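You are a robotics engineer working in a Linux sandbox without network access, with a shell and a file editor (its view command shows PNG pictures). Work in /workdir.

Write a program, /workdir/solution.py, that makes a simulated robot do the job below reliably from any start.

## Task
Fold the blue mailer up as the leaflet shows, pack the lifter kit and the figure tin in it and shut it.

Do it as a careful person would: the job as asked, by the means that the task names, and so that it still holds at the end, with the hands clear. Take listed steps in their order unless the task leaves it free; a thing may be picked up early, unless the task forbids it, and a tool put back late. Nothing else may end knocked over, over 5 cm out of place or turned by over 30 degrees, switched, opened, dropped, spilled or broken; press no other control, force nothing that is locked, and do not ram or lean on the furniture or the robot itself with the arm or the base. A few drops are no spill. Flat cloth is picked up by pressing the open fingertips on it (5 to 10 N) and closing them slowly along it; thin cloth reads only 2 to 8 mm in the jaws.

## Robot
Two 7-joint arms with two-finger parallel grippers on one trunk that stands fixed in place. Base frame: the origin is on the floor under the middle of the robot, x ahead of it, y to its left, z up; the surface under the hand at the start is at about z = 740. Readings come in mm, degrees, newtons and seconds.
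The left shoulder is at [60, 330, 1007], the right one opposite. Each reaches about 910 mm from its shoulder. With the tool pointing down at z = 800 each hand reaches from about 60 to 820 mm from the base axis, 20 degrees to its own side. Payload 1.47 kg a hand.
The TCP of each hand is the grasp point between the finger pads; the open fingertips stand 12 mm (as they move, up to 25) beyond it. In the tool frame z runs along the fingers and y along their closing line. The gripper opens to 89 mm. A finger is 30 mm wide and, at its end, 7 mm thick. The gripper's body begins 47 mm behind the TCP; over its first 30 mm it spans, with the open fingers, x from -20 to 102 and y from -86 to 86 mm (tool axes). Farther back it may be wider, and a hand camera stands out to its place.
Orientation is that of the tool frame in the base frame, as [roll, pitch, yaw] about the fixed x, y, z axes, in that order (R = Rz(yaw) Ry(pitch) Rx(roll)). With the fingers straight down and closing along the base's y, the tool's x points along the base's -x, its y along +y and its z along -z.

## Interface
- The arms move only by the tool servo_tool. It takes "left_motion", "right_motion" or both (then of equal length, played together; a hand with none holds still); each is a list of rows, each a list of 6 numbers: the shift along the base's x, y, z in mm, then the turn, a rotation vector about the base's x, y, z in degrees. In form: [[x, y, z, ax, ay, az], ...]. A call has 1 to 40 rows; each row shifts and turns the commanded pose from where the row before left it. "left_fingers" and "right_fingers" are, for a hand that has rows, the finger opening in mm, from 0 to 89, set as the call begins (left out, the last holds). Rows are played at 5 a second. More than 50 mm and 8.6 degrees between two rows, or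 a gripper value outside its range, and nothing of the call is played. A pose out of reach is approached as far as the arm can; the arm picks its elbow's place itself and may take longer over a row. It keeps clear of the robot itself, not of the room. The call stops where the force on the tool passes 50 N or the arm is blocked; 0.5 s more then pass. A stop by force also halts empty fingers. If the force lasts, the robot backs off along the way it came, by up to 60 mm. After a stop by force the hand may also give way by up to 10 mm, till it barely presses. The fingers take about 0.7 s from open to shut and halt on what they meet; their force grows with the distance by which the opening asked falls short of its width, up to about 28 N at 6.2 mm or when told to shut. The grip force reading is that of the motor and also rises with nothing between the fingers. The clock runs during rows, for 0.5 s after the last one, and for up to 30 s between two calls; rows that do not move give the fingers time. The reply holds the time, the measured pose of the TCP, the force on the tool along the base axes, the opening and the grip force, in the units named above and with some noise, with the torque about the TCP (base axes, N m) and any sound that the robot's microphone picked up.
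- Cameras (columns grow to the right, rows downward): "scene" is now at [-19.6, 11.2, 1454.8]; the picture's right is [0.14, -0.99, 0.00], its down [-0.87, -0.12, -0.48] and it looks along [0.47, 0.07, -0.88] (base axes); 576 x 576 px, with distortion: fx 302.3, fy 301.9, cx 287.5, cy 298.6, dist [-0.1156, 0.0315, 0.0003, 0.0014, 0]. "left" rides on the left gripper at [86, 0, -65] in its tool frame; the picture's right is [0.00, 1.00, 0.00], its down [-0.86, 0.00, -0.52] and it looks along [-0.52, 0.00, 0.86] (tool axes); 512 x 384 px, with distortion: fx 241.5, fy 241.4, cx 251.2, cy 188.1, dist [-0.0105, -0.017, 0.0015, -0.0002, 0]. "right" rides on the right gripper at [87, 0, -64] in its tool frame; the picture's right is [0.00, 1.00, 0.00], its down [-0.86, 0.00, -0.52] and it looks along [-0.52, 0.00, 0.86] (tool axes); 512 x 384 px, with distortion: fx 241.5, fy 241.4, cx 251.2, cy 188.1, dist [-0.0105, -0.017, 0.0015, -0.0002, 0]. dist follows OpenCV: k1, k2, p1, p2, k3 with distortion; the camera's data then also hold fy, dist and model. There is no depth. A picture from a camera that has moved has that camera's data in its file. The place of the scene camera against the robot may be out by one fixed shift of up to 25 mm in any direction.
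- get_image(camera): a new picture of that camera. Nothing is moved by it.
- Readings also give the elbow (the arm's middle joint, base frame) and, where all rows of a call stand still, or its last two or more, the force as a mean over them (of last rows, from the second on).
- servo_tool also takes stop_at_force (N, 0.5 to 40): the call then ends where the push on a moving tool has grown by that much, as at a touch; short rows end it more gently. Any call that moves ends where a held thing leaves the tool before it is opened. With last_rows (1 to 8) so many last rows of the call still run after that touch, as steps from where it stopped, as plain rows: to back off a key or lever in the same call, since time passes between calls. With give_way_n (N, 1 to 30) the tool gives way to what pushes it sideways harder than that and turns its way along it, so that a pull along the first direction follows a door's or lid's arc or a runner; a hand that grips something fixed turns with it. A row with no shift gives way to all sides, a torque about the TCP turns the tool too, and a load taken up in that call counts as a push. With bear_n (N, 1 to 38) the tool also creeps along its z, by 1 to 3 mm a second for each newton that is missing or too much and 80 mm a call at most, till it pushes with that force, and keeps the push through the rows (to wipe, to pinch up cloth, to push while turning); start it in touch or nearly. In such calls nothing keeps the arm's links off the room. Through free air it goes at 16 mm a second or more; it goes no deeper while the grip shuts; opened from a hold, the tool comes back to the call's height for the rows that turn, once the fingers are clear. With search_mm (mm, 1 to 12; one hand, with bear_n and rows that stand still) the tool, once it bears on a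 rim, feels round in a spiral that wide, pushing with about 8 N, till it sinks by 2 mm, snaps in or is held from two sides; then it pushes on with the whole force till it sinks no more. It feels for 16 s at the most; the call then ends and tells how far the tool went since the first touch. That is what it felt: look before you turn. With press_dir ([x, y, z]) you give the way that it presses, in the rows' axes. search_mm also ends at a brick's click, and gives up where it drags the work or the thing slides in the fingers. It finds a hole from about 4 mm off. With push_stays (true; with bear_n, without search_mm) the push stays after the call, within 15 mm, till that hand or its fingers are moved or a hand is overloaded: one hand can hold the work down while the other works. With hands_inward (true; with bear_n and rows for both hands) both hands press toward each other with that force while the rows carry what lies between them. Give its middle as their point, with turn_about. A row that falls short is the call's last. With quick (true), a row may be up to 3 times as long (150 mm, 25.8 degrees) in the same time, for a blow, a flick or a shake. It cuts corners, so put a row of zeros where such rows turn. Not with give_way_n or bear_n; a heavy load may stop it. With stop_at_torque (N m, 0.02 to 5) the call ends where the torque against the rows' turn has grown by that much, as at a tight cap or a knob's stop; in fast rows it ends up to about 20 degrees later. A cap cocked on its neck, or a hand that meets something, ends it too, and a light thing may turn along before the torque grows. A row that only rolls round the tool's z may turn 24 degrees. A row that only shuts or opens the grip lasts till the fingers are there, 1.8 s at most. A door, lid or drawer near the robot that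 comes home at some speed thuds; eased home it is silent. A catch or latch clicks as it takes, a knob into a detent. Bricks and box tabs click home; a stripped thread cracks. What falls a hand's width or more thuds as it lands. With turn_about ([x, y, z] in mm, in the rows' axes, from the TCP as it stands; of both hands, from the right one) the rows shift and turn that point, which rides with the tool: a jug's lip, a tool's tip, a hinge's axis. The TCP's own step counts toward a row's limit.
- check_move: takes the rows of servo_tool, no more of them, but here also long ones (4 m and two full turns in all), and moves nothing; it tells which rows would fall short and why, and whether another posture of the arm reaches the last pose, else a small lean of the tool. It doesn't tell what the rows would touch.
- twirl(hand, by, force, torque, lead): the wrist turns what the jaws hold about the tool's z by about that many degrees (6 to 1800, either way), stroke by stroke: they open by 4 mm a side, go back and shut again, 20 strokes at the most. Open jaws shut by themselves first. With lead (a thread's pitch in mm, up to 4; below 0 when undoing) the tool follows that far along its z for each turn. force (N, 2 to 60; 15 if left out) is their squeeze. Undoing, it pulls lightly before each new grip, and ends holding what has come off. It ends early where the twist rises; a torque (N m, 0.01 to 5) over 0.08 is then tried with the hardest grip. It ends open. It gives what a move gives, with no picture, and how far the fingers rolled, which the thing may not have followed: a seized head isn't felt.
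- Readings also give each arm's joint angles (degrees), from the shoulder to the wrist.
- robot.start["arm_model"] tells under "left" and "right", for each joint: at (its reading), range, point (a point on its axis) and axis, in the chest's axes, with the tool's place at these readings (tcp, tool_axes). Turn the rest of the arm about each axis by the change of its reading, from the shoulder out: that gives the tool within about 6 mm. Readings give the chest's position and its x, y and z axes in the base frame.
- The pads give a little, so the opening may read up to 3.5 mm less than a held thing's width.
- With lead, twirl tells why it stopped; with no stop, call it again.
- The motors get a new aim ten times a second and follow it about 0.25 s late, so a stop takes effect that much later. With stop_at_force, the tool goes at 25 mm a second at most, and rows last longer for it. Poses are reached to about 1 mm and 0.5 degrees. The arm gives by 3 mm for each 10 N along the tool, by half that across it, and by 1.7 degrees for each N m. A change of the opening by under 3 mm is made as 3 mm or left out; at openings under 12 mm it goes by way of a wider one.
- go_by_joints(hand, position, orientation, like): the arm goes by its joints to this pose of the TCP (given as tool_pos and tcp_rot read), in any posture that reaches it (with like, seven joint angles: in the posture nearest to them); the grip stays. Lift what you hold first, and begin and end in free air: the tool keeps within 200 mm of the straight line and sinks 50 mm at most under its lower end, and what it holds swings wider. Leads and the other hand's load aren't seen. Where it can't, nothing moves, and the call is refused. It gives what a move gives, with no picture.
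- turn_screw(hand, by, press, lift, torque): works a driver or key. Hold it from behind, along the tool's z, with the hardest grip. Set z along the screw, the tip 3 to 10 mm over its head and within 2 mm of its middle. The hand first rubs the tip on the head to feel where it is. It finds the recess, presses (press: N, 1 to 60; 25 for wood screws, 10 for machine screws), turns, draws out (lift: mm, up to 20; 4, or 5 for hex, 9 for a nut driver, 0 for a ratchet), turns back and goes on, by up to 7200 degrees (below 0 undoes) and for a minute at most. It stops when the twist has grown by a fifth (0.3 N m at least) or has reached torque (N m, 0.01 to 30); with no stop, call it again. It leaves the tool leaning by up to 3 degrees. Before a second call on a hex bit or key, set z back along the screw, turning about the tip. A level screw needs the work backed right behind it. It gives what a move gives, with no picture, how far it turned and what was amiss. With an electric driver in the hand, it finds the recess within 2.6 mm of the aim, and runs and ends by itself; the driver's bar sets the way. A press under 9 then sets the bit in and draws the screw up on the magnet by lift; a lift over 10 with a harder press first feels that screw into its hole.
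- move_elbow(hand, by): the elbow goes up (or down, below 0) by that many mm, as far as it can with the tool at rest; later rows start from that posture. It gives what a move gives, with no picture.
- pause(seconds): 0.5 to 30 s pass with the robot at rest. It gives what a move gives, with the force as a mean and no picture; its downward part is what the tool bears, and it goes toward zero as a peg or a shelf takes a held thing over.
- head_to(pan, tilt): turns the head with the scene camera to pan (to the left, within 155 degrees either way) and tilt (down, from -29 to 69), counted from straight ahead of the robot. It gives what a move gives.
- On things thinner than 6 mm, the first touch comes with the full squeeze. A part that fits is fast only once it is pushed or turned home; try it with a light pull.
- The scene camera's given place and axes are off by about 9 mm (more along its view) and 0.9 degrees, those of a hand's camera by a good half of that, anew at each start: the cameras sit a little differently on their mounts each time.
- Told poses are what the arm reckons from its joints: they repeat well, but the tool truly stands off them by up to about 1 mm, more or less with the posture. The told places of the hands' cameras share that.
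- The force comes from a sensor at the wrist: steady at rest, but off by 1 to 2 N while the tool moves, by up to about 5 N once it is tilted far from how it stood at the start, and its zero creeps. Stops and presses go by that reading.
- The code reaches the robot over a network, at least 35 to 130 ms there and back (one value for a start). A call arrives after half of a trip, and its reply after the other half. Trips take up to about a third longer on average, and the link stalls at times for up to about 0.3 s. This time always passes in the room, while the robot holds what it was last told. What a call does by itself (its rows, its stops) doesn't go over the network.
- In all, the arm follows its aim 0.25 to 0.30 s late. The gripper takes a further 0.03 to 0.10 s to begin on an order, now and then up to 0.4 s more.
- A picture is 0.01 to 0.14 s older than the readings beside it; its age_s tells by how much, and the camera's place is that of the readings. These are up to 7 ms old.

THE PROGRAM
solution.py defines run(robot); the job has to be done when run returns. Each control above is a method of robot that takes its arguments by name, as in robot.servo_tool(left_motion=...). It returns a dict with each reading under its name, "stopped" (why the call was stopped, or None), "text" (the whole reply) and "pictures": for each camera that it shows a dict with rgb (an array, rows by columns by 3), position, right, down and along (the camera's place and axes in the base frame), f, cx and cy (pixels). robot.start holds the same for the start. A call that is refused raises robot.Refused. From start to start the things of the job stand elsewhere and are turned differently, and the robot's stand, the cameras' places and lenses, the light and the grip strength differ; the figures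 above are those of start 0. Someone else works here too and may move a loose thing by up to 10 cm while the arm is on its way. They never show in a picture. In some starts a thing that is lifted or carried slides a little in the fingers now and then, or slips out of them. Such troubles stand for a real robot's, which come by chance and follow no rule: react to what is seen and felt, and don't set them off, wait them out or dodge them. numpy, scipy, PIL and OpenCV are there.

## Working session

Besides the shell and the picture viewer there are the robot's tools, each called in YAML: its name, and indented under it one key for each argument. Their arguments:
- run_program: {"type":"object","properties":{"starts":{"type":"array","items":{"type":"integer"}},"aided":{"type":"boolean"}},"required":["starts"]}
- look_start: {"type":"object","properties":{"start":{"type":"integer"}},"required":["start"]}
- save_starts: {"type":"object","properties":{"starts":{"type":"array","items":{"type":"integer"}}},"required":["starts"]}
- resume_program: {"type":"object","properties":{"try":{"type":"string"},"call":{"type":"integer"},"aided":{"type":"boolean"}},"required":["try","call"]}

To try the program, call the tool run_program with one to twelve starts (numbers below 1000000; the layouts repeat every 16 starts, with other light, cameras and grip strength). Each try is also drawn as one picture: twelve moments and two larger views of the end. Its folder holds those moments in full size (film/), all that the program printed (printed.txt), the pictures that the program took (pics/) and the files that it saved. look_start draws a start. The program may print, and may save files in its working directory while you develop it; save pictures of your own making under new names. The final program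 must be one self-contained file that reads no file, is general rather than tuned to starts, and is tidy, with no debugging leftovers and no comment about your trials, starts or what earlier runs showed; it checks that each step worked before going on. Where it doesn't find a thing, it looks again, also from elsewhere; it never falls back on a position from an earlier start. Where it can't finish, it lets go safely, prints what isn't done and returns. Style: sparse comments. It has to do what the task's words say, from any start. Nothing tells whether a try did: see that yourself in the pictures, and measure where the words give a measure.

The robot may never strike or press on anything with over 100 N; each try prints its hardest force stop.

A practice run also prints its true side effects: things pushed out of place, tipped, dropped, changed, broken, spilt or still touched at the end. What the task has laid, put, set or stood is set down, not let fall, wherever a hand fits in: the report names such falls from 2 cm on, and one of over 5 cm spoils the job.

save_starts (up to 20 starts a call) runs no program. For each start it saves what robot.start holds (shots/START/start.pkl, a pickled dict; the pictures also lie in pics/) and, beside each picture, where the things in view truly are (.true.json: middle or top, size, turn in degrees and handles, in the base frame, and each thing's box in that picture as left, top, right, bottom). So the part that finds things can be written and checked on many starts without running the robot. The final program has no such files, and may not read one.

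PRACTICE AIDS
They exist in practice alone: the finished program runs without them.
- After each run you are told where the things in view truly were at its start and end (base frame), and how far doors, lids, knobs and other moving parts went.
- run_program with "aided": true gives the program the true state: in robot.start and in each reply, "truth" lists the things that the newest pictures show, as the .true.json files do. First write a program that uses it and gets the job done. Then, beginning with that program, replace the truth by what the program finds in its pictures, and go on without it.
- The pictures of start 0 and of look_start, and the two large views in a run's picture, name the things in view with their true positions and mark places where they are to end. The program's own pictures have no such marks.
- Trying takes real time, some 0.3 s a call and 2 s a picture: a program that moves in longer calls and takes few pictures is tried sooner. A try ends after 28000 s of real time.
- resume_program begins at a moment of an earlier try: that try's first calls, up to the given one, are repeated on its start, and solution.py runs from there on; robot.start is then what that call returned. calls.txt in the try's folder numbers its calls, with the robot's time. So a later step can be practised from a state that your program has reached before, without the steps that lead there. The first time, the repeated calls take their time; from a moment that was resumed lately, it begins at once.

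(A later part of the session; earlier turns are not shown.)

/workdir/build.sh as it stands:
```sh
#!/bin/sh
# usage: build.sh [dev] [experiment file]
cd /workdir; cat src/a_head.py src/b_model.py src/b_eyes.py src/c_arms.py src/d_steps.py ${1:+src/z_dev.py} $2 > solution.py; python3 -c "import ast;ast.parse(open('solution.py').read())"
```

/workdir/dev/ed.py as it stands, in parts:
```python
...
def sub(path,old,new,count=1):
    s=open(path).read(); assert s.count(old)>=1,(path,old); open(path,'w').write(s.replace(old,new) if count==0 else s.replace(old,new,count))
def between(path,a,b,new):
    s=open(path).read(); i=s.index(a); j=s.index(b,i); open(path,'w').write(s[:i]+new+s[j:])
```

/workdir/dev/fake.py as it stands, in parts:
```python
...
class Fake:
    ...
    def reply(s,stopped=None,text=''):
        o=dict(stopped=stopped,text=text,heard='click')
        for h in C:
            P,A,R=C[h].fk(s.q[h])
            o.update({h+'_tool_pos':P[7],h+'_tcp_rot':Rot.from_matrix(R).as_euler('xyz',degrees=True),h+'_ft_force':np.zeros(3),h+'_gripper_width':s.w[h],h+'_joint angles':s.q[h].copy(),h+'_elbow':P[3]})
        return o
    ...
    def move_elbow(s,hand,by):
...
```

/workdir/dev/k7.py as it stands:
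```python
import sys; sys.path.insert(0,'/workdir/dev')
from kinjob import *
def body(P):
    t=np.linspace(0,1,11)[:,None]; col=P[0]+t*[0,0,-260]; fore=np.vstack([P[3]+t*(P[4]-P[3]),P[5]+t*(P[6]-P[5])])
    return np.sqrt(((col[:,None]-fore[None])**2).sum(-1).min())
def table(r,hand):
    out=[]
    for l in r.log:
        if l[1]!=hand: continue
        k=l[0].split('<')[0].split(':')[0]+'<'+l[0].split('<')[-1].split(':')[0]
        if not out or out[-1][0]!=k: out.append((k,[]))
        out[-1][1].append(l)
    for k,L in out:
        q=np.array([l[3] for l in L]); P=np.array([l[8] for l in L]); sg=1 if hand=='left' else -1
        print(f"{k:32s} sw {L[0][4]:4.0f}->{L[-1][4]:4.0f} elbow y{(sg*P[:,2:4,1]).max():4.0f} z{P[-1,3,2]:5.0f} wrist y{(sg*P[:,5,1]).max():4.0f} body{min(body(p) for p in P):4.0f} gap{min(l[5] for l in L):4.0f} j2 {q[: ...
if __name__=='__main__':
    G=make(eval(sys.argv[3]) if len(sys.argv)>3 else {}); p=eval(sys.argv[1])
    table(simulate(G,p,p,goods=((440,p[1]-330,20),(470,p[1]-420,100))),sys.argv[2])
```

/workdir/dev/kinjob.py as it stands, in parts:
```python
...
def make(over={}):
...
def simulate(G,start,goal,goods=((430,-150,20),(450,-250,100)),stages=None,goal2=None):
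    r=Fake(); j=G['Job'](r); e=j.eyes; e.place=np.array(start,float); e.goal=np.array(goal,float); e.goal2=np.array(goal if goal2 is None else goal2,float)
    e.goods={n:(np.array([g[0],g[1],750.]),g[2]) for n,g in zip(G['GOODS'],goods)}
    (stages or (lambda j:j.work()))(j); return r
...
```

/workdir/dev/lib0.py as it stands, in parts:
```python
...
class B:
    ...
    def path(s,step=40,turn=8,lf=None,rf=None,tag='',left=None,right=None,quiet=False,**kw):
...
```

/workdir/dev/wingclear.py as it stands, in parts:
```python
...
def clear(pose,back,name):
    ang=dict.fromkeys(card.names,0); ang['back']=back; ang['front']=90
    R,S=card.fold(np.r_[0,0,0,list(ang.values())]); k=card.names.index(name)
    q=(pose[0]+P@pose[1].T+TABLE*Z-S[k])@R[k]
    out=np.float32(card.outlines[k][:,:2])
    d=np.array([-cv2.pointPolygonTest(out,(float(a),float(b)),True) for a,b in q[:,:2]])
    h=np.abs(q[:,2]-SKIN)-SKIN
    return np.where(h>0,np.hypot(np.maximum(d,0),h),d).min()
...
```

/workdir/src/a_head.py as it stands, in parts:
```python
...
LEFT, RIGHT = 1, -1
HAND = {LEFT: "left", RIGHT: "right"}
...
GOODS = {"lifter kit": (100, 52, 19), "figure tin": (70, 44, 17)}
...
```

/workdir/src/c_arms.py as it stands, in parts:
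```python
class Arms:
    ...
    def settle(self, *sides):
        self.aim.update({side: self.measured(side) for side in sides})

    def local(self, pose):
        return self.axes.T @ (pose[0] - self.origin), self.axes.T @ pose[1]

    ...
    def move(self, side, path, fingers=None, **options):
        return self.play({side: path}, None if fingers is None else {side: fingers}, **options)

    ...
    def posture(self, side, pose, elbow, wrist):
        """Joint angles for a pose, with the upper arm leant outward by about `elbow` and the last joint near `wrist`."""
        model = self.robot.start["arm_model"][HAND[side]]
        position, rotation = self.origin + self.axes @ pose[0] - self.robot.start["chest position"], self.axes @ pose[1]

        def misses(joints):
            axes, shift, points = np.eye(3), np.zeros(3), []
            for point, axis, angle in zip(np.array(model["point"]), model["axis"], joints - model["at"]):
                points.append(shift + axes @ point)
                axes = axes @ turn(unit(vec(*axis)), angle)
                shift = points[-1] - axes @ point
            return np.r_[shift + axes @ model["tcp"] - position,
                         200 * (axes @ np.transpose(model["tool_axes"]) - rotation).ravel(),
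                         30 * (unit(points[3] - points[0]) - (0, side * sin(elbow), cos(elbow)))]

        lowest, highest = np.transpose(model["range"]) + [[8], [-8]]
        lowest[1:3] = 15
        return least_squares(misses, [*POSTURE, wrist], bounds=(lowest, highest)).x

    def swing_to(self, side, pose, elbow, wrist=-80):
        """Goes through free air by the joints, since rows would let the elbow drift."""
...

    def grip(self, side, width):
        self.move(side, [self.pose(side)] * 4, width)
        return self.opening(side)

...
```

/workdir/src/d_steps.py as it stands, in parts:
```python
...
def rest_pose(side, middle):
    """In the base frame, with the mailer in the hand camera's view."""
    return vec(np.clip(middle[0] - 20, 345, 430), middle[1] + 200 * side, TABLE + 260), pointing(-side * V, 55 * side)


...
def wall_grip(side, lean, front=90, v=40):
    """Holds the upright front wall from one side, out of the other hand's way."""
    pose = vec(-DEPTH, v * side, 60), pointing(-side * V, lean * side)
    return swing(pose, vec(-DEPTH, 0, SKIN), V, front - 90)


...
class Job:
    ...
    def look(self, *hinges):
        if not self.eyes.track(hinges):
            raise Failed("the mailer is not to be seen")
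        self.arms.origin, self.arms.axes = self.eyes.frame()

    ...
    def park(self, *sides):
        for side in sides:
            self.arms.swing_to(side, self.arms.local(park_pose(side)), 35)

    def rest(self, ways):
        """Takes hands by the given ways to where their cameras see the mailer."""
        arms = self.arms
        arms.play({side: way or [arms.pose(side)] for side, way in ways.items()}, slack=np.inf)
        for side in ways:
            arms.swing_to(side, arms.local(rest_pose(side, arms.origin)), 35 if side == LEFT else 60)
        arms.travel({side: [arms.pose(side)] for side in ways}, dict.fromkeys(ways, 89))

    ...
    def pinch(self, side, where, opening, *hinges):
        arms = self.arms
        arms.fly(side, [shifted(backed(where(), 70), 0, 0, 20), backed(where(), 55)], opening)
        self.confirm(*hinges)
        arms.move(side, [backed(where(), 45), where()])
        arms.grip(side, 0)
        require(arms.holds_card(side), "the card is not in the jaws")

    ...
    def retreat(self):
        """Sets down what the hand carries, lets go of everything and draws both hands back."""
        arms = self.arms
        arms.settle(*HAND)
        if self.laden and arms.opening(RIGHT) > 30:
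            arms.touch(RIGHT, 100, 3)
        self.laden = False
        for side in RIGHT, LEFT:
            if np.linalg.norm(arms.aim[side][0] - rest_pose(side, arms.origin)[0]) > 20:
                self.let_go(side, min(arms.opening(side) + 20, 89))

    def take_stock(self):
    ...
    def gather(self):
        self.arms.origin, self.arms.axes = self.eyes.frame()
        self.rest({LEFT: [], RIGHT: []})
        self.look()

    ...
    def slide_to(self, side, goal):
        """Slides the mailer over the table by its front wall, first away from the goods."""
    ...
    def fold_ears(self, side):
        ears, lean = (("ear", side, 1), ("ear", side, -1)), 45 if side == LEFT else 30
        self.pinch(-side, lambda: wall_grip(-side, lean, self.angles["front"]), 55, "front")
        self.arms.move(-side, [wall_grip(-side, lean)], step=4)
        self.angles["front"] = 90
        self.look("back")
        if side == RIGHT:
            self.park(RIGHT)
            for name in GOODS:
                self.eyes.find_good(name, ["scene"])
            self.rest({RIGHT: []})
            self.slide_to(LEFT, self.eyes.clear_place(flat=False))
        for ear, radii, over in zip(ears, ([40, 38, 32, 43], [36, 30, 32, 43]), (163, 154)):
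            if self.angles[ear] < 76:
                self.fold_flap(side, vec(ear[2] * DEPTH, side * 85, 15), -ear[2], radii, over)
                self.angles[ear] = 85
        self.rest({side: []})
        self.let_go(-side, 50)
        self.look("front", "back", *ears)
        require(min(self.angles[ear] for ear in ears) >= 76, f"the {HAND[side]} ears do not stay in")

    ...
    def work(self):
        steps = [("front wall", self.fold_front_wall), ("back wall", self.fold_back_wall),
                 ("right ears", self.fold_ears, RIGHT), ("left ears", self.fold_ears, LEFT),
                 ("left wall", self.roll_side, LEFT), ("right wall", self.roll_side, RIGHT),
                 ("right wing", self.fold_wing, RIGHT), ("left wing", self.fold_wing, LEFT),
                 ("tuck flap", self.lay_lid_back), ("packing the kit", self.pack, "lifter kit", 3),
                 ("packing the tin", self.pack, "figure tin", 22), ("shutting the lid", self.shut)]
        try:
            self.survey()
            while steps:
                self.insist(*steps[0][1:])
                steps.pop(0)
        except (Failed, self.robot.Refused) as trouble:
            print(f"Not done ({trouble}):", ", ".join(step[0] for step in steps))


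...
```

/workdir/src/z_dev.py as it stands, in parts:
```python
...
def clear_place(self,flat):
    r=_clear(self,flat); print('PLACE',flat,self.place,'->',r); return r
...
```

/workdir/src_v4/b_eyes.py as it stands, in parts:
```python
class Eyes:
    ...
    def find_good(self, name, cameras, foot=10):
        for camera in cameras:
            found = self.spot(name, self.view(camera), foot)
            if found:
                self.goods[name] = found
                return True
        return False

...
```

```bash
cd /workdir; cat dev/k12.py; cat dev/kinjob.py; cat dev/kin.py; cat dev/ed.py; cat dev/k13.py; ls runs | tail -5
```

```text
import sys; sys.path.insert(0,'/workdir/dev')
from k7 import *
def stage(G,p,name):
    def go(j):
        a=j.arms; L,R=G['LEFT'],G['RIGHT']
        for side in(L,R):
            h=G['HAND'][side]; j.robot.q[h]=a.posture(side,a.local(G['park_pose'](side)),35,-80); P,_,Rm=C[h].fk(j.robot.q[h]); j.robot.cmd[h]=(P[7],Rm)
        a.reply=j.robot.reply(); a.settle(L,R); j.angles.update(front=85,back=77); j.gather(); j.robot.log.clear()
        try:
            for n in name:
                if n=='a': j.fold_ears(L)
                if n=='b': j.fold_ears(R)
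                if n=='c': j.roll_side(L)
                if n=='d': j.roll_side(R)
                if n=='e': j.fold_wing(R)
                if n=='f': j.fold_wing(L)
                if n=='g': j.lay_lid_back()
                if n=='h': j.angles.update(lid=-49,tuck=73); j.shut()
        except G['Failed'] as e: pass
    r=simulate(G,p,p,stages=go)
    left=[l for l in r.log if l[1]=='left']; right=[l for l in r.log if l[1]=='right']
    return max(l[7][1] for l in left),min(body(l[8]) for l in left),min(body(l[8]) for l in right),min(l[3][3] for l in right),max(l[2] for l in r.log),min(l[5] for l in r.log)
if __name__=='__main__':
    G=make()
    for p in eval(sys.argv[2]):
        print(p,end=' ')
        for n in sys.argv[1].split(','):
            e,bl,br,j4,err,gap=stage(G,p,n); print(f"| {n} e{e:.0f} L{bl:.0f} R{br:.0f}",f'j4={j4:.0f}'*int(j4<45)+' SHORT'*int(err>3)+f' gap{gap:.0f}'*int(gap<175),end='')
        print(flush=True)
import sys; sys.path.insert(0,'/workdir/dev')
from fake import *
def make(over={}):
    G={}
    src=''.join(open(f'/workdir/src/{n}.py').read()+'\n' for n in('a_head',))+'\n'*(0)
    exec(src,G); exec(open('/workdir/src/b_model.py').read(),G); exec(open('/workdir/src/c_arms.py').read(),G); exec(compile(open('/workdir/src/d_steps.py').read(),'d','exec'),G); G.update(over)
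    G['GOODS']={"lifter kit": (100, 52, 19), "figure tin": (70, 44, 17)}
    class Eyes:
        def __init__(s,r):
            s.angles=dict.fromkeys(G['cut_out'](),0); s.n=0; s.fixed=set()
        def frame(s): return np.array([*s.place[:2],740.]),G['turn'](G['Z'],s.place[2])
        def find_blank(s): pass
        def collect(s,c): pass
        def map_table(s): pass
        def calibrate(s): return True
        def track(s,h):
            if h==('floor','front'): s.angles['floor']=6
            if 'back' in h and 75<s.angles['back']<85: s.angles['back']=77
            return True
        def clear_place(s,flat): return s.goal if flat else s.goal2
        def find_good(s,name,cams,foot=10):
            if foot!=10: s.goods[name]=(np.r_[s.place[:2],740+foot],s.place[2]+90)
            return True
    G['Eyes']=Eyes
    A=G['Arms']; A.holds_card=lambda s,side:True
    def touch(s,side,depth,force=2): s.nudge(side,0,0,-depth/2); return True
    A.touch=touch; g=A.grip
    A.grip=lambda s,side,w:g(s,side,w)+4
    A.opening=lambda s,side:{'roll_side':9,'put_in':s.reply['right_gripper_width']+4}.get(sys._getframe(1).f_code.co_name,s.reply[G['HAND'][side]+'_gripper_width'])
    ti=G['Job'].tuck_in; G['Job'].tuck_in=lambda s:(ti(s),60)[1]
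    c=[0]
    def force(s,side):
        f=sys._getframe(1); return np.array([0 if 'slack' not in f.f_locals else -5,0,0])
    A.force=force
    return G
def simulate(G,start,goal,goods=((430,-150,20),(450,-250,100)),stages=None,goal2=None):
    r=Fake(); j=G['Job'](r); e=j.eyes; e.place=np.array(start,float); e.goal=np.array(goal,float); e.goal2=np.array(goal if goal2 is None else goal2,float)
    e.goods={n:(np.array([g[0],g[1],750.]),g[2]) for n,g in zip(G['GOODS'],goods)}
    (stages or (lambda j:j.work()))(j); return r
def troubles(r):
    out={}
    for w,h,err,q,sw,gap,jump,el,P in r.log:
        t=[]
        if err>3: t.append('SHORT')
        if q[3]<38: t.append('stretch')
        if sw<8 and 'survey' not in w: t.append('swivel')
        if gap<165: t.append('gap')
        if jump>32: t.append('jump')
        t+= [f'j{i+1}' for i in range(7) if min(q[i]-LO[i],HI[i]-q[i])<1]
        if t: out.setdefault(h[0]+' '+w,set()).update(t)
    return out
if __name__=='__main__':
    import time; G=make()
    for p in eval(sys.argv[1]):
        t=time.time(); r=simulate(G,p,p); print(p,r.rows,round(time.time()-t,1))
        for k,v in troubles(r).items(): print('   ',k,*sorted(v))
import numpy as np, pickle
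from scipy.spatial.transform import Rotation as Rot
np.set_printoptions(precision=1,suppress=True,linewidth=200)
S=pickle.load(open('/workdir/shots/0/start.pkl','rb'))
M=S['arm_model']
def fk(h,q):
    m=M[h]; R=np.eye(3); t=np.zeros(3); pts=[];ax=[]
    for i in range(7):
        a=np.array(m['axis'][i]); a/=np.linalg.norm(a); p=np.array(m['point'][i])
        pts.append(R@p+t+[0,0,1007]); ax.append(R@a)
        Ri=Rot.from_rotvec(a*np.radians(q[i]-m['at'][i])).as_matrix()
        t=t+R@(p-Ri@p); R=R@Ri
    return R@np.array(m['tcp'])+t+[0,0,1007], R@np.array(m['tool_axes']).T, np.array(pts), np.array(ax)
if __name__=='__main__':
    for h in('left','right'):
        for q in ([0]*7,[90,0,0,90,0,90,0],M[h]['at'],[106.4, -116.0, -59.1, 156.7, -72.1, 126.0, -175.6],[163.7, -91.4, -87.0, 103.7, -90.5, 70.5, -175.1]):
            p,R,P,A=fk(h,q); print(h,q,p,Rot.from_matrix(R).as_euler('xyz',degrees=True),P[3],P[5])
    for s in range(16):
        d=pickle.load(open(f'/workdir/shots/{s}/start.pkl','rb'))
        print(s,d['left_tool_pos'],d['right_tool_pos'],d['left_joint angles'],d['right_joint angles'],d['chest position'],d['head pan, tilt'])
D,A,E,H,M=('/workdir/src/'+n+'.py' for n in('d_steps','c_arms','b_eyes','a_head','b_model'))
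def sub(path,old,new,count=1):
    s=open(path).read(); assert s.count(old)>=1,(path,old); open(path,'w').write(s.replace(old,new) if count==0 else s.replace(old,new,count))
def between(path,a,b,new):
    s=open(path).read(); i=s.index(a); j=s.index(b,i); open(path,'w').write(s[:i]+new+s[j:])
import sys; sys.path.insert(0,'/workdir/dev')
from k12 import *
G=make(); p=eval(sys.argv[1])
r=simulate(G,p,p,goods=((440,p[1]-330,20),(470,p[1]-420,100)))
L=[l for l in r.log if l[1]==sys.argv[2]]; mj=0
for l,m in zip(L,L[1:]):
    mj=max(mj,l[6])
    if l[0]!=m[0]:
        if any(k in l[0] for k in sys.argv[3:]): print('   ',l[0],l[3],l[7],'body',round(body(l[8])),'jump',round(mj))
        mj=0
for w,h,d in r.dev:
    if np.linalg.norm(d)>40 and h==sys.argv[2] and any(k in w for k in sys.argv[3:]): print('    DEV',h,w,d)
057_start232
058_start227
058_start240
058_start245
058_start248
```

```bash
cd /workdir; cp -r src src_v5; python3 - <<'EOF'
import sys; sys.path.insert(0,'dev')
from ed import *
sub(A,'''        lowest[1:3] = 15
''','''        lowest[1:3] = 15
        lowest[6], highest[6] = max(lowest[6], wrist - 110), min(highest[6], wrist + 110)
''')
between(D,'''        ears, lean = (("ear", side, 1)''','''        for ear, radii, over in zip''','''        ears, lean = (("ear", side, 1), ("ear", side, -1)), 45 if side == LEFT else 30
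        if side == LEFT:
            self.park(RIGHT)
            for name in GOODS:
                self.eyes.find_good(name, ["scene"])
            self.rest({RIGHT: []})
        self.pinch(-side, lambda: wall_grip(-side, lean, self.angles["front"]), 55, "front")
        self.arms.move(-side, [wall_grip(-side, lean)], step=4)
        self.angles["front"] = 90
        self.look("back")
        if side == LEFT:
            self.slide_to(RIGHT, self.eyes.clear_place(flat=False))
''')
sub(D,'("right ears", self.fold_ears, RIGHT), ("left ears", self.fold_ears, LEFT),','("left ears", self.fold_ears, LEFT), ("right ears", self.fold_ears, RIGHT),')
EOF
export OMP_NUM_THREADS=1; time python3 dev/k12.py a,b,c,d,e,f,g,h "[(390,200,2),(410,130,2),(420,230,2),(440,130,2),(430,160,2)]"
```

```text
(390, 200, 2) | a e545 L206 R232 | b e464 L152 R192 | c e570 L197 R265 | d e467 L265 R229 | e e452 L265 R229 | f e484 L241 R265 | g e464 L175 R234 | h e499 L251 R234 
(410, 130, 2) | a e478 L209 R221 | b e478 L167 R187 | c e557 L198 R262 | d e463 L273 R225 | e e463 L273 R229 | f e478 L245 R262 | g e478 L205 R233 | h e493 L245 R233 
(420, 230, 2) | a e558 L233 R256 | b e481 L182 R222 | c e584 L218 R281 | d e466 L279 R253 | e e466 L279 R253 | f e518 L262 R281 | g e481 L196 R256 | h e514 L272 R256 j4=45
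(440, 130, 2) | a e525 L212 R238 | b e489 L192 R208 | c e560 L218 R275  SHORT| d e470 L285 R242 | e e470 L285 R247 | f e489 L258 R275 | g e489 L226 R250 | h e505 L259 R250 
(430, 160, 2) | a e534 L213 R241 | b e483 L183 R206 | c e567 L216 R274 | d e467 L280 R243 | e e467 L281 R245 | f e491 L256 R274 | g e483 L212 R248 | h e507 L260 R248 
real	0m9.299s
user	0m8.871s
sys	0m0.130s
```

```bash
cd /workdir; cat dev/k7.py; cat dev/fake.py; grep -n "meet the robot" -B6 runs/058_start240/printed.txt | head -60
```

```text
import sys; sys.path.insert(0,'/workdir/dev')
from kinjob import *
def body(P):
    t=np.linspace(0,1,11)[:,None]; col=P[0]+t*[0,0,-260]; fore=np.vstack([P[3]+t*(P[4]-P[3]),P[5]+t*(P[6]-P[5])])
    return np.sqrt(((col[:,None]-fore[None])**2).sum(-1).min())
def table(r,hand):
    out=[]
    for l in r.log:
        if l[1]!=hand: continue
        k=l[0].split('<')[0].split(':')[0]+'<'+l[0].split('<')[-1].split(':')[0]
        if not out or out[-1][0]!=k: out.append((k,[]))
        out[-1][1].append(l)
    for k,L in out:
        q=np.array([l[3] for l in L]); P=np.array([l[8] for l in L]); sg=1 if hand=='left' else -1
        print(f"{k:32s} sw {L[0][4]:4.0f}->{L[-1][4]:4.0f} elbow y{(sg*P[:,2:4,1]).max():4.0f} z{P[-1,3,2]:5.0f} wrist y{(sg*P[:,5,1]).max():4.0f} body{min(body(p) for p in P):4.0f} gap{min(l[5] for l in L):4.0f} j2 {q[:,1].max():4.0f} j7 {q[:,6].min():4.0f}",'SHORT'*int(max(l[2] for l in L)>3))
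if __name__=='__main__':
    G=make(eval(sys.argv[3]) if len(sys.argv)>3 else {}); p=eval(sys.argv[1])
    table(simulate(G,p,p,goods=((440,p[1]-330,20),(470,p[1]-420,100))),sys.argv[2])
"""Kinematic stand-in for the robot."""
import sys, pickle, numpy as np, math
from scipy.spatial.transform import Rotation as Rot
np.set_printoptions(precision=0,suppress=True,linewidth=220)
S=pickle.load(open('/workdir/shots/0/start.pkl','rb')); M=S['arm_model']
LO,HI=np.array(M['left']['range']).T; LO[::2]=-160; HI[::2]=160; LO[6]=-158; HI[6]=158
class Chain:
    def __init__(s,h):
        m=M[h]; s.a=np.array(m['axis']); s.a/=np.linalg.norm(s.a,axis=1)[:,None]; s.p=np.array(m['point'])+[0,0,1007]; s.at=np.array(m['at'])
        s.K=np.array([np.cross(np.eye(3),a) for a in s.a]); s.K2=s.K@s.K; s.tcp=np.array(m['tcp'])+[0,0,1007]; s.R=np.array(m['tool_axes']).T
        s.d=np.diff(np.vstack([s.p,s.tcp]),axis=0)
    def fk(s,q):
        t=np.radians(q-s.at); Rs=np.eye(3)+np.sin(t)[:,None,None]*s.K+(1-np.cos(t))[:,None,None]*s.K2
        for i in range(1,7): Rs[i]=Rs[i-1]@Rs[i]
        P=np.vstack([s.p[0],s.p[0]+np.cumsum((Rs@s.d[:,:,None])[...,0],0)]); A=(Rs@s.a[:,:,None])[...,0]
        return P,A,Rs[6]@s.R
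    def jac(s,q,p,R):
        P,A,b=s.fk(q); D=R@b.T; d=P[7]-P[:7]
        e=np.r_[p-P[7],150*(D[2,1]-D[1,2]),150*(D[0,2]-D[2,0]),150*(D[1,0]-D[0,1])]
        J=np.array([A[:,1]*d[:,2]-A[:,2]*d[:,1],A[:,2]*d[:,0]-A[:,0]*d[:,2],A[:,0]*d[:,1]-A[:,1]*d[:,0],*(300*A.T)])*(math.pi/180)
        return e,J
    def ik(s,q,p,R,n=12,tol=0.5):
        q=np.array(q,float)
        for _ in range(n):
            e,J=s.jac(q,p,R); err=np.linalg.norm(e)
            if err<tol: break
            for _ in range(3):
                d=J.T@np.linalg.solve(J@J.T+0.02*np.eye(6),e); bad=((q<=LO+1e-6)&(d<0))|((q>=HI-1e-6)&(d>0))
                if not bad.any(): break
                J=J*~bad
            q=np.clip(q+d*min(1,15/max(1e-9,np.abs(d).max())),LO,HI)
        return q,err
    def null(s,q):
        P,A,R=s.fk(q); return np.linalg.svd(s.jac(q,P[7],R)[1])[2][-1],P,R
C={h:Chain(h) for h in('left','right')}
def swivel(h,P):
    Sh,E,W=P[0],P[3],P[5]; a=(W-Sh)/np.linalg.norm(W-Sh); up=np.array([0,0,1])-a*a[2]; up/=np.linalg.norm(up); e=E-Sh; out=np.cross(up,a)*(1 if h=='left' else -1)
    return math.degrees(math.atan2(e@out,e@up))
def cloud(P,R):
    t=np.linspace(0,1,6)[:,None]; fl=P[7]-150*R[:,2]
    return np.vstack([P[0]+t*[0,0,-260],P[0]+t*(P[3]-P[0]),P[3]+t*(P[5]-P[3]),P[6]+t*(fl-P[6])])
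class Fake:
    class Refused(Exception): pass
    def __init__(s,q0=None):
        s.q={h:np.array(S[h+'_joint angles']) for h in C}; s.w={h:89 for h in C}; s.cmd={}
        for h in C: P,A,R=C[h].fk(s.q[h]); s.cmd[h]=(P[7],R)
        s.log=[]; s.start=dict(s.reply(),arm_model=M,**{'chest position':[0,0,1007]}); s.rows=0
    def reply(s,stopped=None,text=''):
        o=dict(stopped=stopped,text=text,heard='click')
        for h in C:
            P,A,R=C[h].fk(s.q[h])
            o.update({h+'_tool_pos':P[7],h+'_tcp_rot':Rot.from_matrix(R).as_euler('xyz',degrees=True),h+'_ft_force':np.zeros(3),h+'_gripper_width':s.w[h],h+'_joint angles':s.q[h].copy(),h+'_elbow':P[3]})
        return o
    def where(s):
        f=sys._getframe(2); w=[]
        while f:
            if f.f_locals.get('self').__class__.__name__=='Job': w.append(f'{f.f_code.co_name}:{f.f_lineno}')
            f=f.f_back
        return '<'.join(w[:2])
    def servo_tool(s,**kw):
        w=s.where(); hs=[h for h in C if h+'_motion' in kw]; n=len(kw[hs[0]+'_motion']); s.rows+=n
        for h in hs:
            if h+'_fingers' in kw: s.w[h]=kw[h+'_fingers']
        for k in range(n):
            errs={}
            for h in hs:
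                r=np.array(kw[h+'_motion'][k]); assert np.linalg.norm(r[:3])<=50 and np.linalg.norm(r[3:])<=8.6
                m=2 if np.linalg.norm(r)>15 else 1; D=Rot.from_rotvec(np.radians(r[3:])/m).as_matrix(); q0=s.q[h]
                for _ in range(m):
                    s.cmd[h]=(s.cmd[h][0]+r[:3]/m,D@s.cmd[h][1]); s.q[h],errs[h]=C[h].ik(s.q[h],*s.cmd[h])
                errs[h]=(errs[h],np.abs(s.q[h]-q0).max())
            F={h:C[h].fk(s.q[h]) for h in C}; a,b=(cloud(F[h][0],F[h][2]) for h in C)
            gap=np.sqrt(((a[:,None]-b[None])**2).sum(-1).min())
            for h in hs: s.log.append((w,h,errs[h][0],s.q[h].copy(),swivel(h,F[h][0]),gap,errs[h][1],F[h][0][3],F[h][0]))
        for h in hs:
            if errs[h][0]>3:
                P,A,R=F[h]; s.cmd[h]=(P[7],R); return s.reply(text='out of reach')
        return s.reply()
    def head_to(s,pan,tilt): return s.reply()
    def pause(s,seconds): return s.reply()
    def move_elbow(s,hand,by):
        c=C[hand]; q=s.q[hand]; z0=c.fk(q)[0][3][2]
        for _ in range(120):
            nv,P,R=c.null(q); need=z0+by-P[3][2]; g=c.fk(q+nv)[0][3][2]-P[3][2]
            if abs(need)<3: break
            x,err=c.ik(q+nv*np.clip(need/g,-3,3),*s.cmd[hand])
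            if err>1: break
            q=x
        s.q[hand]=q; return s.reply()
    def go_by_joints(s,hand,position,orientation,like):
        c=C[hand]; p=np.array(position); R=Rot.from_euler('xyz',orientation,degrees=True).as_matrix(); q,err=c.ik(like,p,R,60)
        for _ in range(30):
            nv=c.null(q)[0]; q,err=c.ik(q+nv*np.clip(nv@(like-q),-5,5),p,R)
        q0=s.q[hand]; p0=c.fk(q0)[0][7]; w=s.where(); dev=0
        for t in np.linspace(0,1,9)[1:]:
            s.q[hand]=q0+t*(q-q0); F={h:C[h].fk(s.q[h]) for h in C}; a,b=(cloud(F[h][0],F[h][2]) for h in C); P=F[hand][0]
            s.log.append((w,hand,err,s.q[hand].copy(),swivel(hand,P),np.sqrt(((a[:,None]-b[None])**2).sum(-1).min()),0,P[3],P))
            d=p-p0; k=np.clip((P[7]-p0)@d/(d@d+1e-9),0,1); e=P[7]-p0-k*d
            if np.linalg.norm(e)>np.linalg.norm(dev): dev=e
        s.dev=getattr(s,'dev',[])+[(w+f' {q0} {q}',hand,dev)]
        s.q[hand]=q; s.cmd[hand]=(p,R); return s.reply()
62-86 fold_back_wall:921  l[119.6 -13.4 217.5] e[-0.1 -1.7  0.3] F[ 0.2 -0.  -0.3] w0.0 j[ -88   27  106  128   -9   52 -154] 
63-87 rest:734<fold_back_wall:922  l[ 99.8 218.8 290.4] e[-0.2 -1.2  0.4] F[ 0.3 -0.  -0.2] w0.0 j[-120   36  109  118   -4   77 -137] r[ -25.5 -219.8  180.6] e[-1.5  0.2 -9.4] F[-0.2 -0.5  0.1] w0.0 j[-74  60  98 153 -41  26 -95] 
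64-88 rest:736<fold_back_wall:922 go_by_joints left [-143   39  111  135   15   84 -114] [-47.0, 470.9, 1246.0] 
65-89 rest:736<fold_back_wall:922 go_by_joints right [-80  57 113 156 -16  19 -47] [146.0, -551.9, 1184.9] 
66-90 rest:737<fold_back_wall:922  l[ -8.1 201.1 259.9] e[-0.  -0.1  0. ] F[ 0.2 -0.  -0.5] w88.9 j[-143   39  111  135   15   84 -114] r[ -31.6 -198.7  260. ] e[ 0.2 -0.   0.1] F[-0.4 -0.5 -0.1] w88.9 j[-80  57 113 156 -16  19 -47] 
67-93 LOOK fold_back_wall:925 [364.4 184.9   4.1] err [ 0.4 -0.1  0.1] q [686  48] front*=85/nan back*=80/nan  1s
68:94 pinch:751<fold_ears:946  l[-60.6  69.3 117.5] e[-0.5  1.8 10.2] F[ 0.3 -0.3 -0.1] w54.9 j[-162   46  154  177   18   42 -102]  !!left hand out of reach, approached as far as the arm can: row 6 (row 6: the arm would meet the robot's body; short by 10.0 mm and 0.0 degrees)
69-97 LOOK confirm:724<fold_ears:946 [364.5 185.1   4.2] err [0.5 0.1 0.2] q [499  48] front*=84/84  0s
70:98 pinch:753<fold_ears:946  l[-60.4  69.4 117.3] e[-2.9 29.4 57.6] F[ 0.2 -0.1  0. ] w54.9 j[-162   46  154  177   18   42 -102]  !!left hand out of reach, approached as far as the arm can: row 1 (row 1: the arm would meet the robot's body; short by 20.0 mm and 1.0 degrees)
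--
76-105 LOOK take_stock:776 [364.4 184.9   4.1] err [ 0.4 -0.1  0.1] q [691  53] front*=84/nan back*=81/nan earLf*=-10/-9 earRf*=-8/-9  4s
77-106 rest:734<take_stock:779  l[ -4.7 200.9 259.3] e[ 0.   0.  -0.1] F[ 0.1 -0.4 -0.1] w88.9 j[-144   40  112  136   15   84 -114] r[ -29.5 -196.7  260. ] e[-0.1  0.1  0. ] F[-0.3 -0.2  0.1] w88.9 j[-80  57 113 156 -16  19 -47] 
78-107 rest:736<take_stock:779 go_by_joints left [-144   40  112  136   15   84 -114] [-50.9, 469.9, 1245.0] 
79-108 rest:736<take_stock:779 go_by_joints right [-81  57 113 156 -16  19 -47] [143.1, -555.0, 1183.1] 
80-109 rest:737<take_stock:779  l[ -4.7 200.9 259.3] e[0.  0.1 0. ] F[-0.  -0.4  0. ] w88.9 j[-144   40  112  136   15   84 -114] r[ -33.7 -198.5  260.1] e[ 0.   0.1 -0.1] F[-0.5 -0.4 -0.2] w88.9 j[-81  57 113 156 -16  19 -47] 
81-112 LOOK gather:784<take_stock:779 [364.5 184.9   4.1] err [ 0.5 -0.1  0.1] q [694  58]   0s
82:113 pinch:751<fold_ears:946  l[-63.9  74.8 140.1] e[-1.8  7.3 33. ] F[ 0.4 -0.4 -0.1] w54.9 j[-162   54  150  176    8   47  -94]  !!left hand out of reach, approached as far as the arm can: row 6 (row 6: the arm would meet the robot's body; short by 34.0 mm and 0.0 degrees)
83-116 LOOK confirm:724<fold_ears:946 [364.8 185.1   4.2] err [0.8 0.1 0.2] q [550  56] front*=84/84  0s
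84:117 pinch:753<fold_ears:946  l[-62.9  67.9 116.7] e[-5.1 27.9 57. ] F[ 0.2 -0.  -0.1] w54.9 j[-166   46  159  178   23   42 -105]  !!left hand out of reach, approached as far as the arm can: row 2 (row 2: the arm would meet the robot's body; short by 19.0 mm and 0.0 degrees)
--
90-124 LOOK take_stock:776 [364.5 185.1   4.1] err [0.5 0.1 0.1] q [691  57] front*=84/nan back*=81/nan earLf*=-9/-9 earRf*=-9/-9 topR*=5/1  4s
91-125 rest:734<take_stock:779  l[ -4.9 201.1 260. ] e[0. 0. 0.] F[-0.  -0.4 -0.2] w88.9 j[-144   40  112  136   15   84 -114] r[ -34.  -198.4  260.1] e[-0.1  0.1  0. ] F[-0.1 -0.7 -0.2] w88.9 j[-81  57 113 156 -16  19 -47] 
92-126 rest:736<take_stock:779 go_by_joints left [-144   40  112  136   15   84 -114] [-51.0, 469.2, 1245.0] 
93-127 rest:736<take_stock:779 go_by_joints right [-81  57 113 156 -16  19 -47] [142.9, -555.0, 1183.9] 
94-128 rest:737<take_stock:779  l[ -4.9 201.1 260. ] e[0. 0. 0.] F[-0.  -0.4  0. ] w88.9 j[-144   40  112  136   15   84 -114] r[ -34.  -198.4  260.1] e[0. 0. 0.] F[-0.1 -0.7 -0.2] w88.9 j[-81  57 113 156 -16  19 -47] 
95-131 LOOK gather:784<take_stock:779 [364.5 185.1   4.1] err [0.5 0.1 0.1] q [697  58]   0s
96:132 pinch:751<fold_ears:946  l[-63.4  74.3 139.7] e[-1.3  6.8 32.6] F[ 0.1  0.1 -0.2] w54.9 j[-162   54  150  176    8   47  -94]  !!left hand out of reach, approached as far as the arm can: row 6 (row 6: the arm would meet the robot's body; short by 34.0 mm and 0.0 degrees)
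97-135 LOOK confirm:724<fold_ears:946 [364.7 185.1   4.2] err [0.7 0.1 0.2] q [549  61] front*=84/84  0s
98:136 pinch:753<fold_ears:946  l[-62.9  69.1 119.6] e[-5.4 29.1 59.9] F[-0.  -0.4 -0.2] w54.9 j[-166   48  158  178   21   42 -104]  !!left hand out of reach, approached as far as the arm can: row 2 (row 2: the arm would meet the robot's body; short by 21.0 mm and 0.0 degrees)
--
104-143 LOOK take_stock:776 [364.5 185.1   4.1] err [0.5 0.1 0.1] q [695  58] front*=84/nan back*=81/nan earLf*=-10/-9 earRf*=-9/-9 topR*=6/1  5s
105-144 rest:734<take_stock:779  l[ -5.1 200.9 260.2] e[0. 0. 0.] F[ 0.1 -0.5 -0.2] w88.9 j[-144   40  112  136   14   84 -114] r[ -34.  -198.4  260.1] e[-0.1  0.1  0. ] F[-0.1 -0.4 -0.2] w88.9 j[-81  57 113 156 -16  19 -47] 
106-145 rest:736<take_stock:779 go_by_joints left [-144   40  112  136   14   84 -114] [-51.1, 468.9, 1244.9] 
107-146 rest:736<take_stock:779 go_by_joints right [-81  57 113 156 -16  19 -47] [142.9, -555.0, 1183.9] 
108-147 rest:737<take_stock:779  l[ -5.1 200.9 260.2] e[0. 0. 0.] F[ 0.1 -0.4 -0.1] w88.9 j[-144   40  112  136   14   84 -114] r[ -34.  -198.4  260.1] e[-0. -0.  0.] F[-0.2 -0.3 -0.2] w88.9 j[-81  57 113 156 -16  19 -47] 
109-150 LOOK gather:784<take_stock:779 [364.5 185.1   4.1] err [0.5 0.1 0.1] q [696  56] topR=6/1  0s
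110:151 pinch:751<fold_ears:946  l[-63.1  75.1 139.4] e[-1.   7.6 32.3] F[ 0.1 -0.2 -0.1] w54.9 j[-162   54  150  176    8   47  -94]  !!left hand out of reach, approached as far as the arm can: row 6 (row 6: the arm would meet the robot's body; short by 34.0 mm and 0.0 degrees)
111-154 LOOK confirm:724<fold_ears:946 [364.5 185.1   4.2] err [0.5 0.1 0.2] q [550  59] front*=84/84  0s
112:155 pinch:753<fold_ears:946  l[-62.2  68.2 119.5] e[-4.7 28.2 59.8] F[ 0.1 -0.3 -0.3] w54.9 j[-165   47  158  178   21   42 -104]  !!left hand out of reach, approached as far as the arm can: row 2 (row 2: the arm would meet the robot's body; short by 21.0 mm and 0.0 degrees)
```

```bash
cd /workdir; export OMP_NUM_THREADS=1; cat > dev/k14.py <<'EOF'
import sys; sys.path.insert(0,'/workdir/dev')
from k12 import *
G=make()
for p in [(370,190,2),(390,200,2),(390,130,2),(410,130,2),(420,230,2)]:
  for lean,v in [(0,40),(15,25),(15,40),(30,40),(45,40),(60,40),(70,40)]:
    out=''
    for elbow in (None,20,35,50,65):
        def go(j):
            a=j.arms; L,R=G['LEFT'],G['RIGHT']
            for side in(L,R):
                h=G['HAND'][side]; j.robot.q[h]=a.posture(side,a.local(G['park_pose'](side)),35,-80); P,_,Rm=C[h].fk(j.robot.q[h]); j.robot.cmd[h]=(P[7],Rm)
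            a.reply=j.robot.reply(); a.settle(L,R); j.angles.update(front=85,back=77); j.gather(); j.robot.log.clear()
            w=G['wall_grip'](L,lean,85,v)
            if elbow: a.swing_to(L,G['shifted'](G['backed'](w,70),0,0,20),elbow); j.robot.log.clear()
            try: j.pinch(L,lambda:w,55)
            except G['Failed']: pass
        r=simulate(G,p,p,stages=go); left=[l for l in r.log if l[1]=='left']
        out+=f" | {elbow} e{max(l[7][1] for l in left):.0f} b{min(body(l[8]) for l in left):.0f} j4={max(l[3][3] for l in left):.0f}"+' S'*int(max(l[2] for l in left)>3)
    print(p,lean,v,out)
EOF
python3 dev/k14.py
```

```text
(370, 190, 2) 0 40  | None e456 b156 j4=171 | 20 e478 b158 j4=171 | 35 e528 b167 j4=169 | 50 e568 b175 j4=167 | 65 e596 b181 j4=166
(370, 190, 2) 15 25  | None e439 b138 j4=176 | 20 e461 b138 j4=176 | 35 e522 b144 j4=174 | 50 e571 b155 j4=172 | 65 e605 b163 j4=170
(370, 190, 2) 15 40  | None e438 b134 j4=176 | 20 e454 b134 j4=176 | 35 e517 b141 j4=175 | 50 e568 b153 j4=172 | 65 e603 b161 j4=170
(370, 190, 2) 30 40  | None e444 b133 j4=177 | 20 e442 b133 j4=177 | 35 e477 b130 j4=177 | 50 e528 b138 j4=176 | 65 e581 b151 j4=173
(370, 190, 2) 45 40  | None e477 b150 j4=173 | 20 e450 b153 j4=172 | 35 e483 b149 j4=173 | 50 e532 b143 j4=174 | 65 e568 b150 j4=173
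(370, 190, 2) 60 40  | None e521 b174 j4=167 | 20 e465 b183 j4=165 | 35 e500 b178 j4=166 | 50 e547 b169 j4=168 | 65 e576 b167 j4=169
(370, 190, 2) 70 40  | None e559 b193 j4=163 | 20 e523 b198 j4=161 | 35 e535 b197 j4=162 | 50 e562 b192 j4=163 | 65 e585 b189 j4=164
(390, 200, 2) 0 40  | None e446 b167 j4=169 | 20 e467 b171 j4=168 | 35 e522 b179 j4=166 | 50 e566 b188 j4=164 | 65 e595 b193 j4=163
(390, 200, 2) 15 25  | None e448 b153 j4=172 | 20 e452 b152 j4=172 | 35 e516 b158 j4=171 | 50 e568 b170 j4=168 | 65 e604 b178 j4=166
(390, 200, 2) 15 40  | None e448 b151 j4=173 | 20 e446 b150 j4=173 | 35 e512 b156 j4=171 | 50 e565 b168 j4=168 | 65 e603 b176 j4=167
(390, 200, 2) 30 40  | None e451 b152 j4=172 | 20 e415 b154 j4=172 | 35 e478 b149 j4=173 | 50 e534 b156 j4=171 | 65 e586 b168 j4=168
(390, 200, 2) 45 40  | None e478 b168 j4=169 | 20 e409 b177 j4=166 | 35 e487 b167 j4=169 | 50 e539 b161 j4=170 | 65 e576 b168 j4=169
(390, 200, 2) 60 40  | None e532 b191 j4=163 | 20 e461 b200 j4=161 | 35 e513 b193 j4=163 | 50 e554 b187 j4=164 | 65 e583 b185 j4=165
(390, 200, 2) 70 40  | None e568 b207 j4=159 | 20 e519 b214 j4=157 | 35 e538 b211 j4=158 | 50 e567 b207 j4=159 | 65 e591 b204 j4=160
(390, 130, 2) 0 40  | None e455 b192 j4=163 | 20 e452 b194 j4=162 | 35 e495 b200 j4=161 | 50 e531 b208 j4=159 | 65 e558 b214 j4=157
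(390, 130, 2) 15 25  | None e457 b169 j4=168 | 20 e463 b169 j4=168 | 35 e516 b175 j4=167 | 50 e560 b186 j4=164 | 65 e593 b193 j4=163
(390, 130, 2) 15 40  | None e457 b164 j4=170 | 20 e464 b164 j4=170 | 35 e519 b170 j4=168 | 50 e565 b181 j4=166 | 65 e598 b189 j4=164
(390, 130, 2) 30 40  | None e459 b151 j4=172 | 20 e443 b151 j4=173 | 35 e507 b148 j4=173 | 50 e560 b156 j4=171 | 65 e598 b167 j4=169
(390, 130, 2) 45 40  | None e501 b155 j4=172 | 20 e418 b163 j4=170 | 35 e517 b152 j4=172 | 50 e548 b149 j4=173 | 65 e582 b157 j4=171
(390, 130, 2) 60 40  | None e552 b175 j4=167 | 20 e497 b186 j4=164 | 35 e530 b179 j4=166 | 50 e575 b169 j4=168 | 65 e598 b166 j4=169
(390, 130, 2) 70 40  | None e579 b192 j4=163 | 20 e550 b198 j4=161 | 35 e550 b198 j4=161 | 50 e584 b190 j4=163 | 65 e606 b182 j4=165
(410, 130, 2) 0 40  | None e463 b204 j4=160 | 20 e442 b206 j4=159 | 35 e487 b212 j4=158 | 50 e525 b221 j4=155 | 65 e554 b226 j4=154
(410, 130, 2) 15 25  | None e465 b184 j4=165 | 20 e454 b184 j4=165 | 35 e510 b190 j4=163 | 50 e555 b200 j4=161 | 65 e589 b206 j4=159
(410, 130, 2) 15 40  | None e465 b179 j4=166 | 20 e455 b179 j4=166 | 35 e513 b185 j4=165 | 50 e560 b196 j4=162 | 65 e594 b202 j4=160
(410, 130, 2) 30 40  | None e468 b167 j4=169 | 20 e441 b167 j4=169 | 35 e507 b164 j4=169 | 50 e561 b173 j4=167 | 65 e600 b184 j4=165
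(410, 130, 2) 45 40  | None e498 b172 j4=168 | 20 e424 b179 j4=166 | 35 e516 b169 j4=168 | 50 e551 b165 j4=169 | 65 e588 b173 j4=167
(410, 130, 2) 60 40  | None e555 b190 j4=163 | 20 e486 b201 j4=161 | 35 e535 b194 j4=162 | 50 e576 b184 j4=165 | 65 e600 b182 j4=165
(410, 130, 2) 70 40  | None e583 b203 j4=160 | 20 e543 b211 j4=158 | 35 e549 b210 j4=158 | 50 e585 b203 j4=160 | 65 e608 b197 j4=161
(420, 230, 2) 0 40  | None e451 b183 j4=165 | 20 e453 b186 j4=164 | 35 e515 b195 j4=162 | 50 e565 b204 j4=160 | 65 e598 b208 j4=158
(420, 230, 2) 15 25  | None e453 b175 j4=167 | 20 e438 b174 j4=167 | 35 e507 b179 j4=166 | 50 e563 b192 j4=163 | 65 e602 b199 j4=161
(420, 230, 2) 15 40  | None e454 b174 j4=167 | 20 e432 b173 j4=167 | 35 e503 b179 j4=166 | 50 e560 b192 j4=163 | 65 e603 b199 j4=161
(420, 230, 2) 30 40  | None e458 b182 j4=165 | 20 e408 b185 j4=165 | 35 e479 b177 j4=166 | 50 e537 b184 j4=165 | 65 e591 b196 j4=162
(420, 230, 2) 45 40  | None e474 b199 j4=161 | 20 e407 b209 j4=158 | 35 e493 b196 j4=162 | 50 e546 b193 j4=163 | 65 e584 b198 j4=161
(420, 230, 2) 60 40  | None e542 b217 j4=156 | 20 e495 b224 j4=154 | 35 e525 b220 j4=155 | 50 e560 b215 j4=157 | 65 e589 b214 j4=157
(420, 230, 2) 70 40  | None e576 b233 j4=151 | 20 e509 b240 j4=149 | 35 e538 b237 j4=150 | 50 e570 b234 j4=151 | 65 e595 b231 j4=152
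```

```bash
cd /workdir; export OMP_NUM_THREADS=1; python3 - <<'EOF'
import sys; sys.path.insert(0,'dev')
from ed import *
sub(D,'45 if side == LEFT else 30','45 if side == LEFT else 60')
EOF
python3 dev/k12.py a,b,c,d,e,f,g,h "[(370,190,2),(390,200,2),(390,120,2),(410,130,2),(420,230,2),(440,130,2),(430,160,2),(420,140,-4),(420,140,8),(420,90,2)]"
cat > dev/k15.py <<'EOF'
import sys; sys.path.insert(0,'/workdir/dev')
from k12 import *
G=make()
for p in eval(sys.argv[1]):
    r=simulate(G,p,p,goods=((440,p[1]-330,20),(470,p[1]-420,100)))
    print(p); seen=set()
    for l in r.log:
        t=('SHORT' if l[2]>3 else '')+(' body' if body(l[8])<168 else '')+(' elb' if l[1]=='left' and l[7][1]>575 else '')+(' gap' if l[5]<170 else '')
        if t and (l[0],t) not in seen: seen.add((l[0],t)); print('   ',l[0],l[1],t,round(l[2]),l[3],l[7],round(body(l[8])))
EOF
python3 dev/k15.py "[(440,130,2),(410,130,2),(390,200,2)]"
```

```text
(370, 190, 2) | a e453 L204 R217 | b e521 L174 R174 | c e562 L181 R254 | d e443 L256 R213 | e e443 L256 R214 | f e453 L229 R254 | g e453 L159 R220 | h e488 L238 R220 
(390, 200, 2) | a e545 L206 R232 | b e532 L191 R192 | c e570 L197 R265 | d e467 L265 R229 | e e452 L265 R229 | f e484 L241 R265 | g e464 L175 R234 | h e499 L251 R234 
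(390, 120, 2) | a e470 L191 R205 | b e556 L173 R169 | c e551 L181 R252 | d e458 L265 R208 | e e458 L266 R215 | f e470 L232 R252 | g e470 L194 R220 | h e470 L244 R220 
(410, 130, 2) | a e478 L209 R221 | b e555 L190 R187 | c e557 L198 R262 | d e463 L273 R225 | e e463 L273 R229 | f e478 L245 R262 | g e478 L205 R233 | h e493 L245 R233 
(420, 230, 2) | a e558 L233 R256 | b e542 L217 R222 | c e584 L218 R281 | d e466 L279 R253 | e e466 L279 R253 | f e518 L262 R281 | g e481 L196 R256 | h e514 L272 R256 j4=45
(440, 130, 2) | a e525 L212 R238 | b e558 L209 R208 | c e560 L218 R275  SHORT| d e470 L285 R242 | e e470 L285 R247 | f e489 L258 R275 | g e489 L226 R250 | h e505 L259 R250 
(430, 160, 2) | a e534 L213 R241 | b e554 L207 R206 | c e567 L216 R274 | d e467 L280 R243 | e e467 L281 R245 | f e491 L256 R274 | g e483 L212 R248 | h e507 L260 R248 
(420, 140, -4) | a e532 L223 R222 | b e546 L215 R168 | c e572 L225 R265 | d e465 L284 R209 | e e465 L284 R210 | f e499 L260 R265 | g e481 L215 R240 | h e505 L267 R240 
(420, 140, 8) | a e481 L194 R237 | b e572 L174 R225 | c e546 L184 R266 | d e465 L268 R240 | e e465 L270 R240 | f e481 L237 R266 | g e481 L204 R240 | h e481 L246 R240 
(420, 90, 2) | a e487 L207 R215 | b e563 L189 R192 | c e548 L199 R263 | d e469 L276 R221 | e e469 L276 R233 | f e487 L250 R263 | g e487 L223 R237 | h e487 L246 R237 
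(440, 130, 2)
    roll_side:382<insist:568 left SHORT 4 [-140.   -2.  160.  149.    0.   29. -158.] [ 117.  306. 1298.] 241
    roll_side:387<insist:568 left SHORT 9 [-140.   -5.  160.  150.    0.   26. -158.] [ 127.  297. 1295.] 238
(410, 130, 2)
(390, 200, 2)
```

```bash
cd /workdir; python3 - <<'EOF'
import sys; sys.path.insert(0,'dev')
from ed import *
sub(A,'''    def grip(self, side, width):''','''    def draw_in_elbow(self, side):
        if side * self.reply[HAND[side] + "_elbow"][1] > 560:
            self.reply = self.robot.move_elbow(hand=HAND[side], by=50)
            self.settle(side)

    def grip(self, side, width):''')
sub(D,'''            if np.linalg.norm(arms.aim[side][0] - rest_pose(side, arms.origin)[0]) > 20:
''','''            if np.linalg.norm(arms.aim[side][0] - rest_pose(side, arms.origin)[0]) > 20:
                arms.draw_in_elbow(side)
''')
EOF
./build.sh dev
```

```text
(no output)
```

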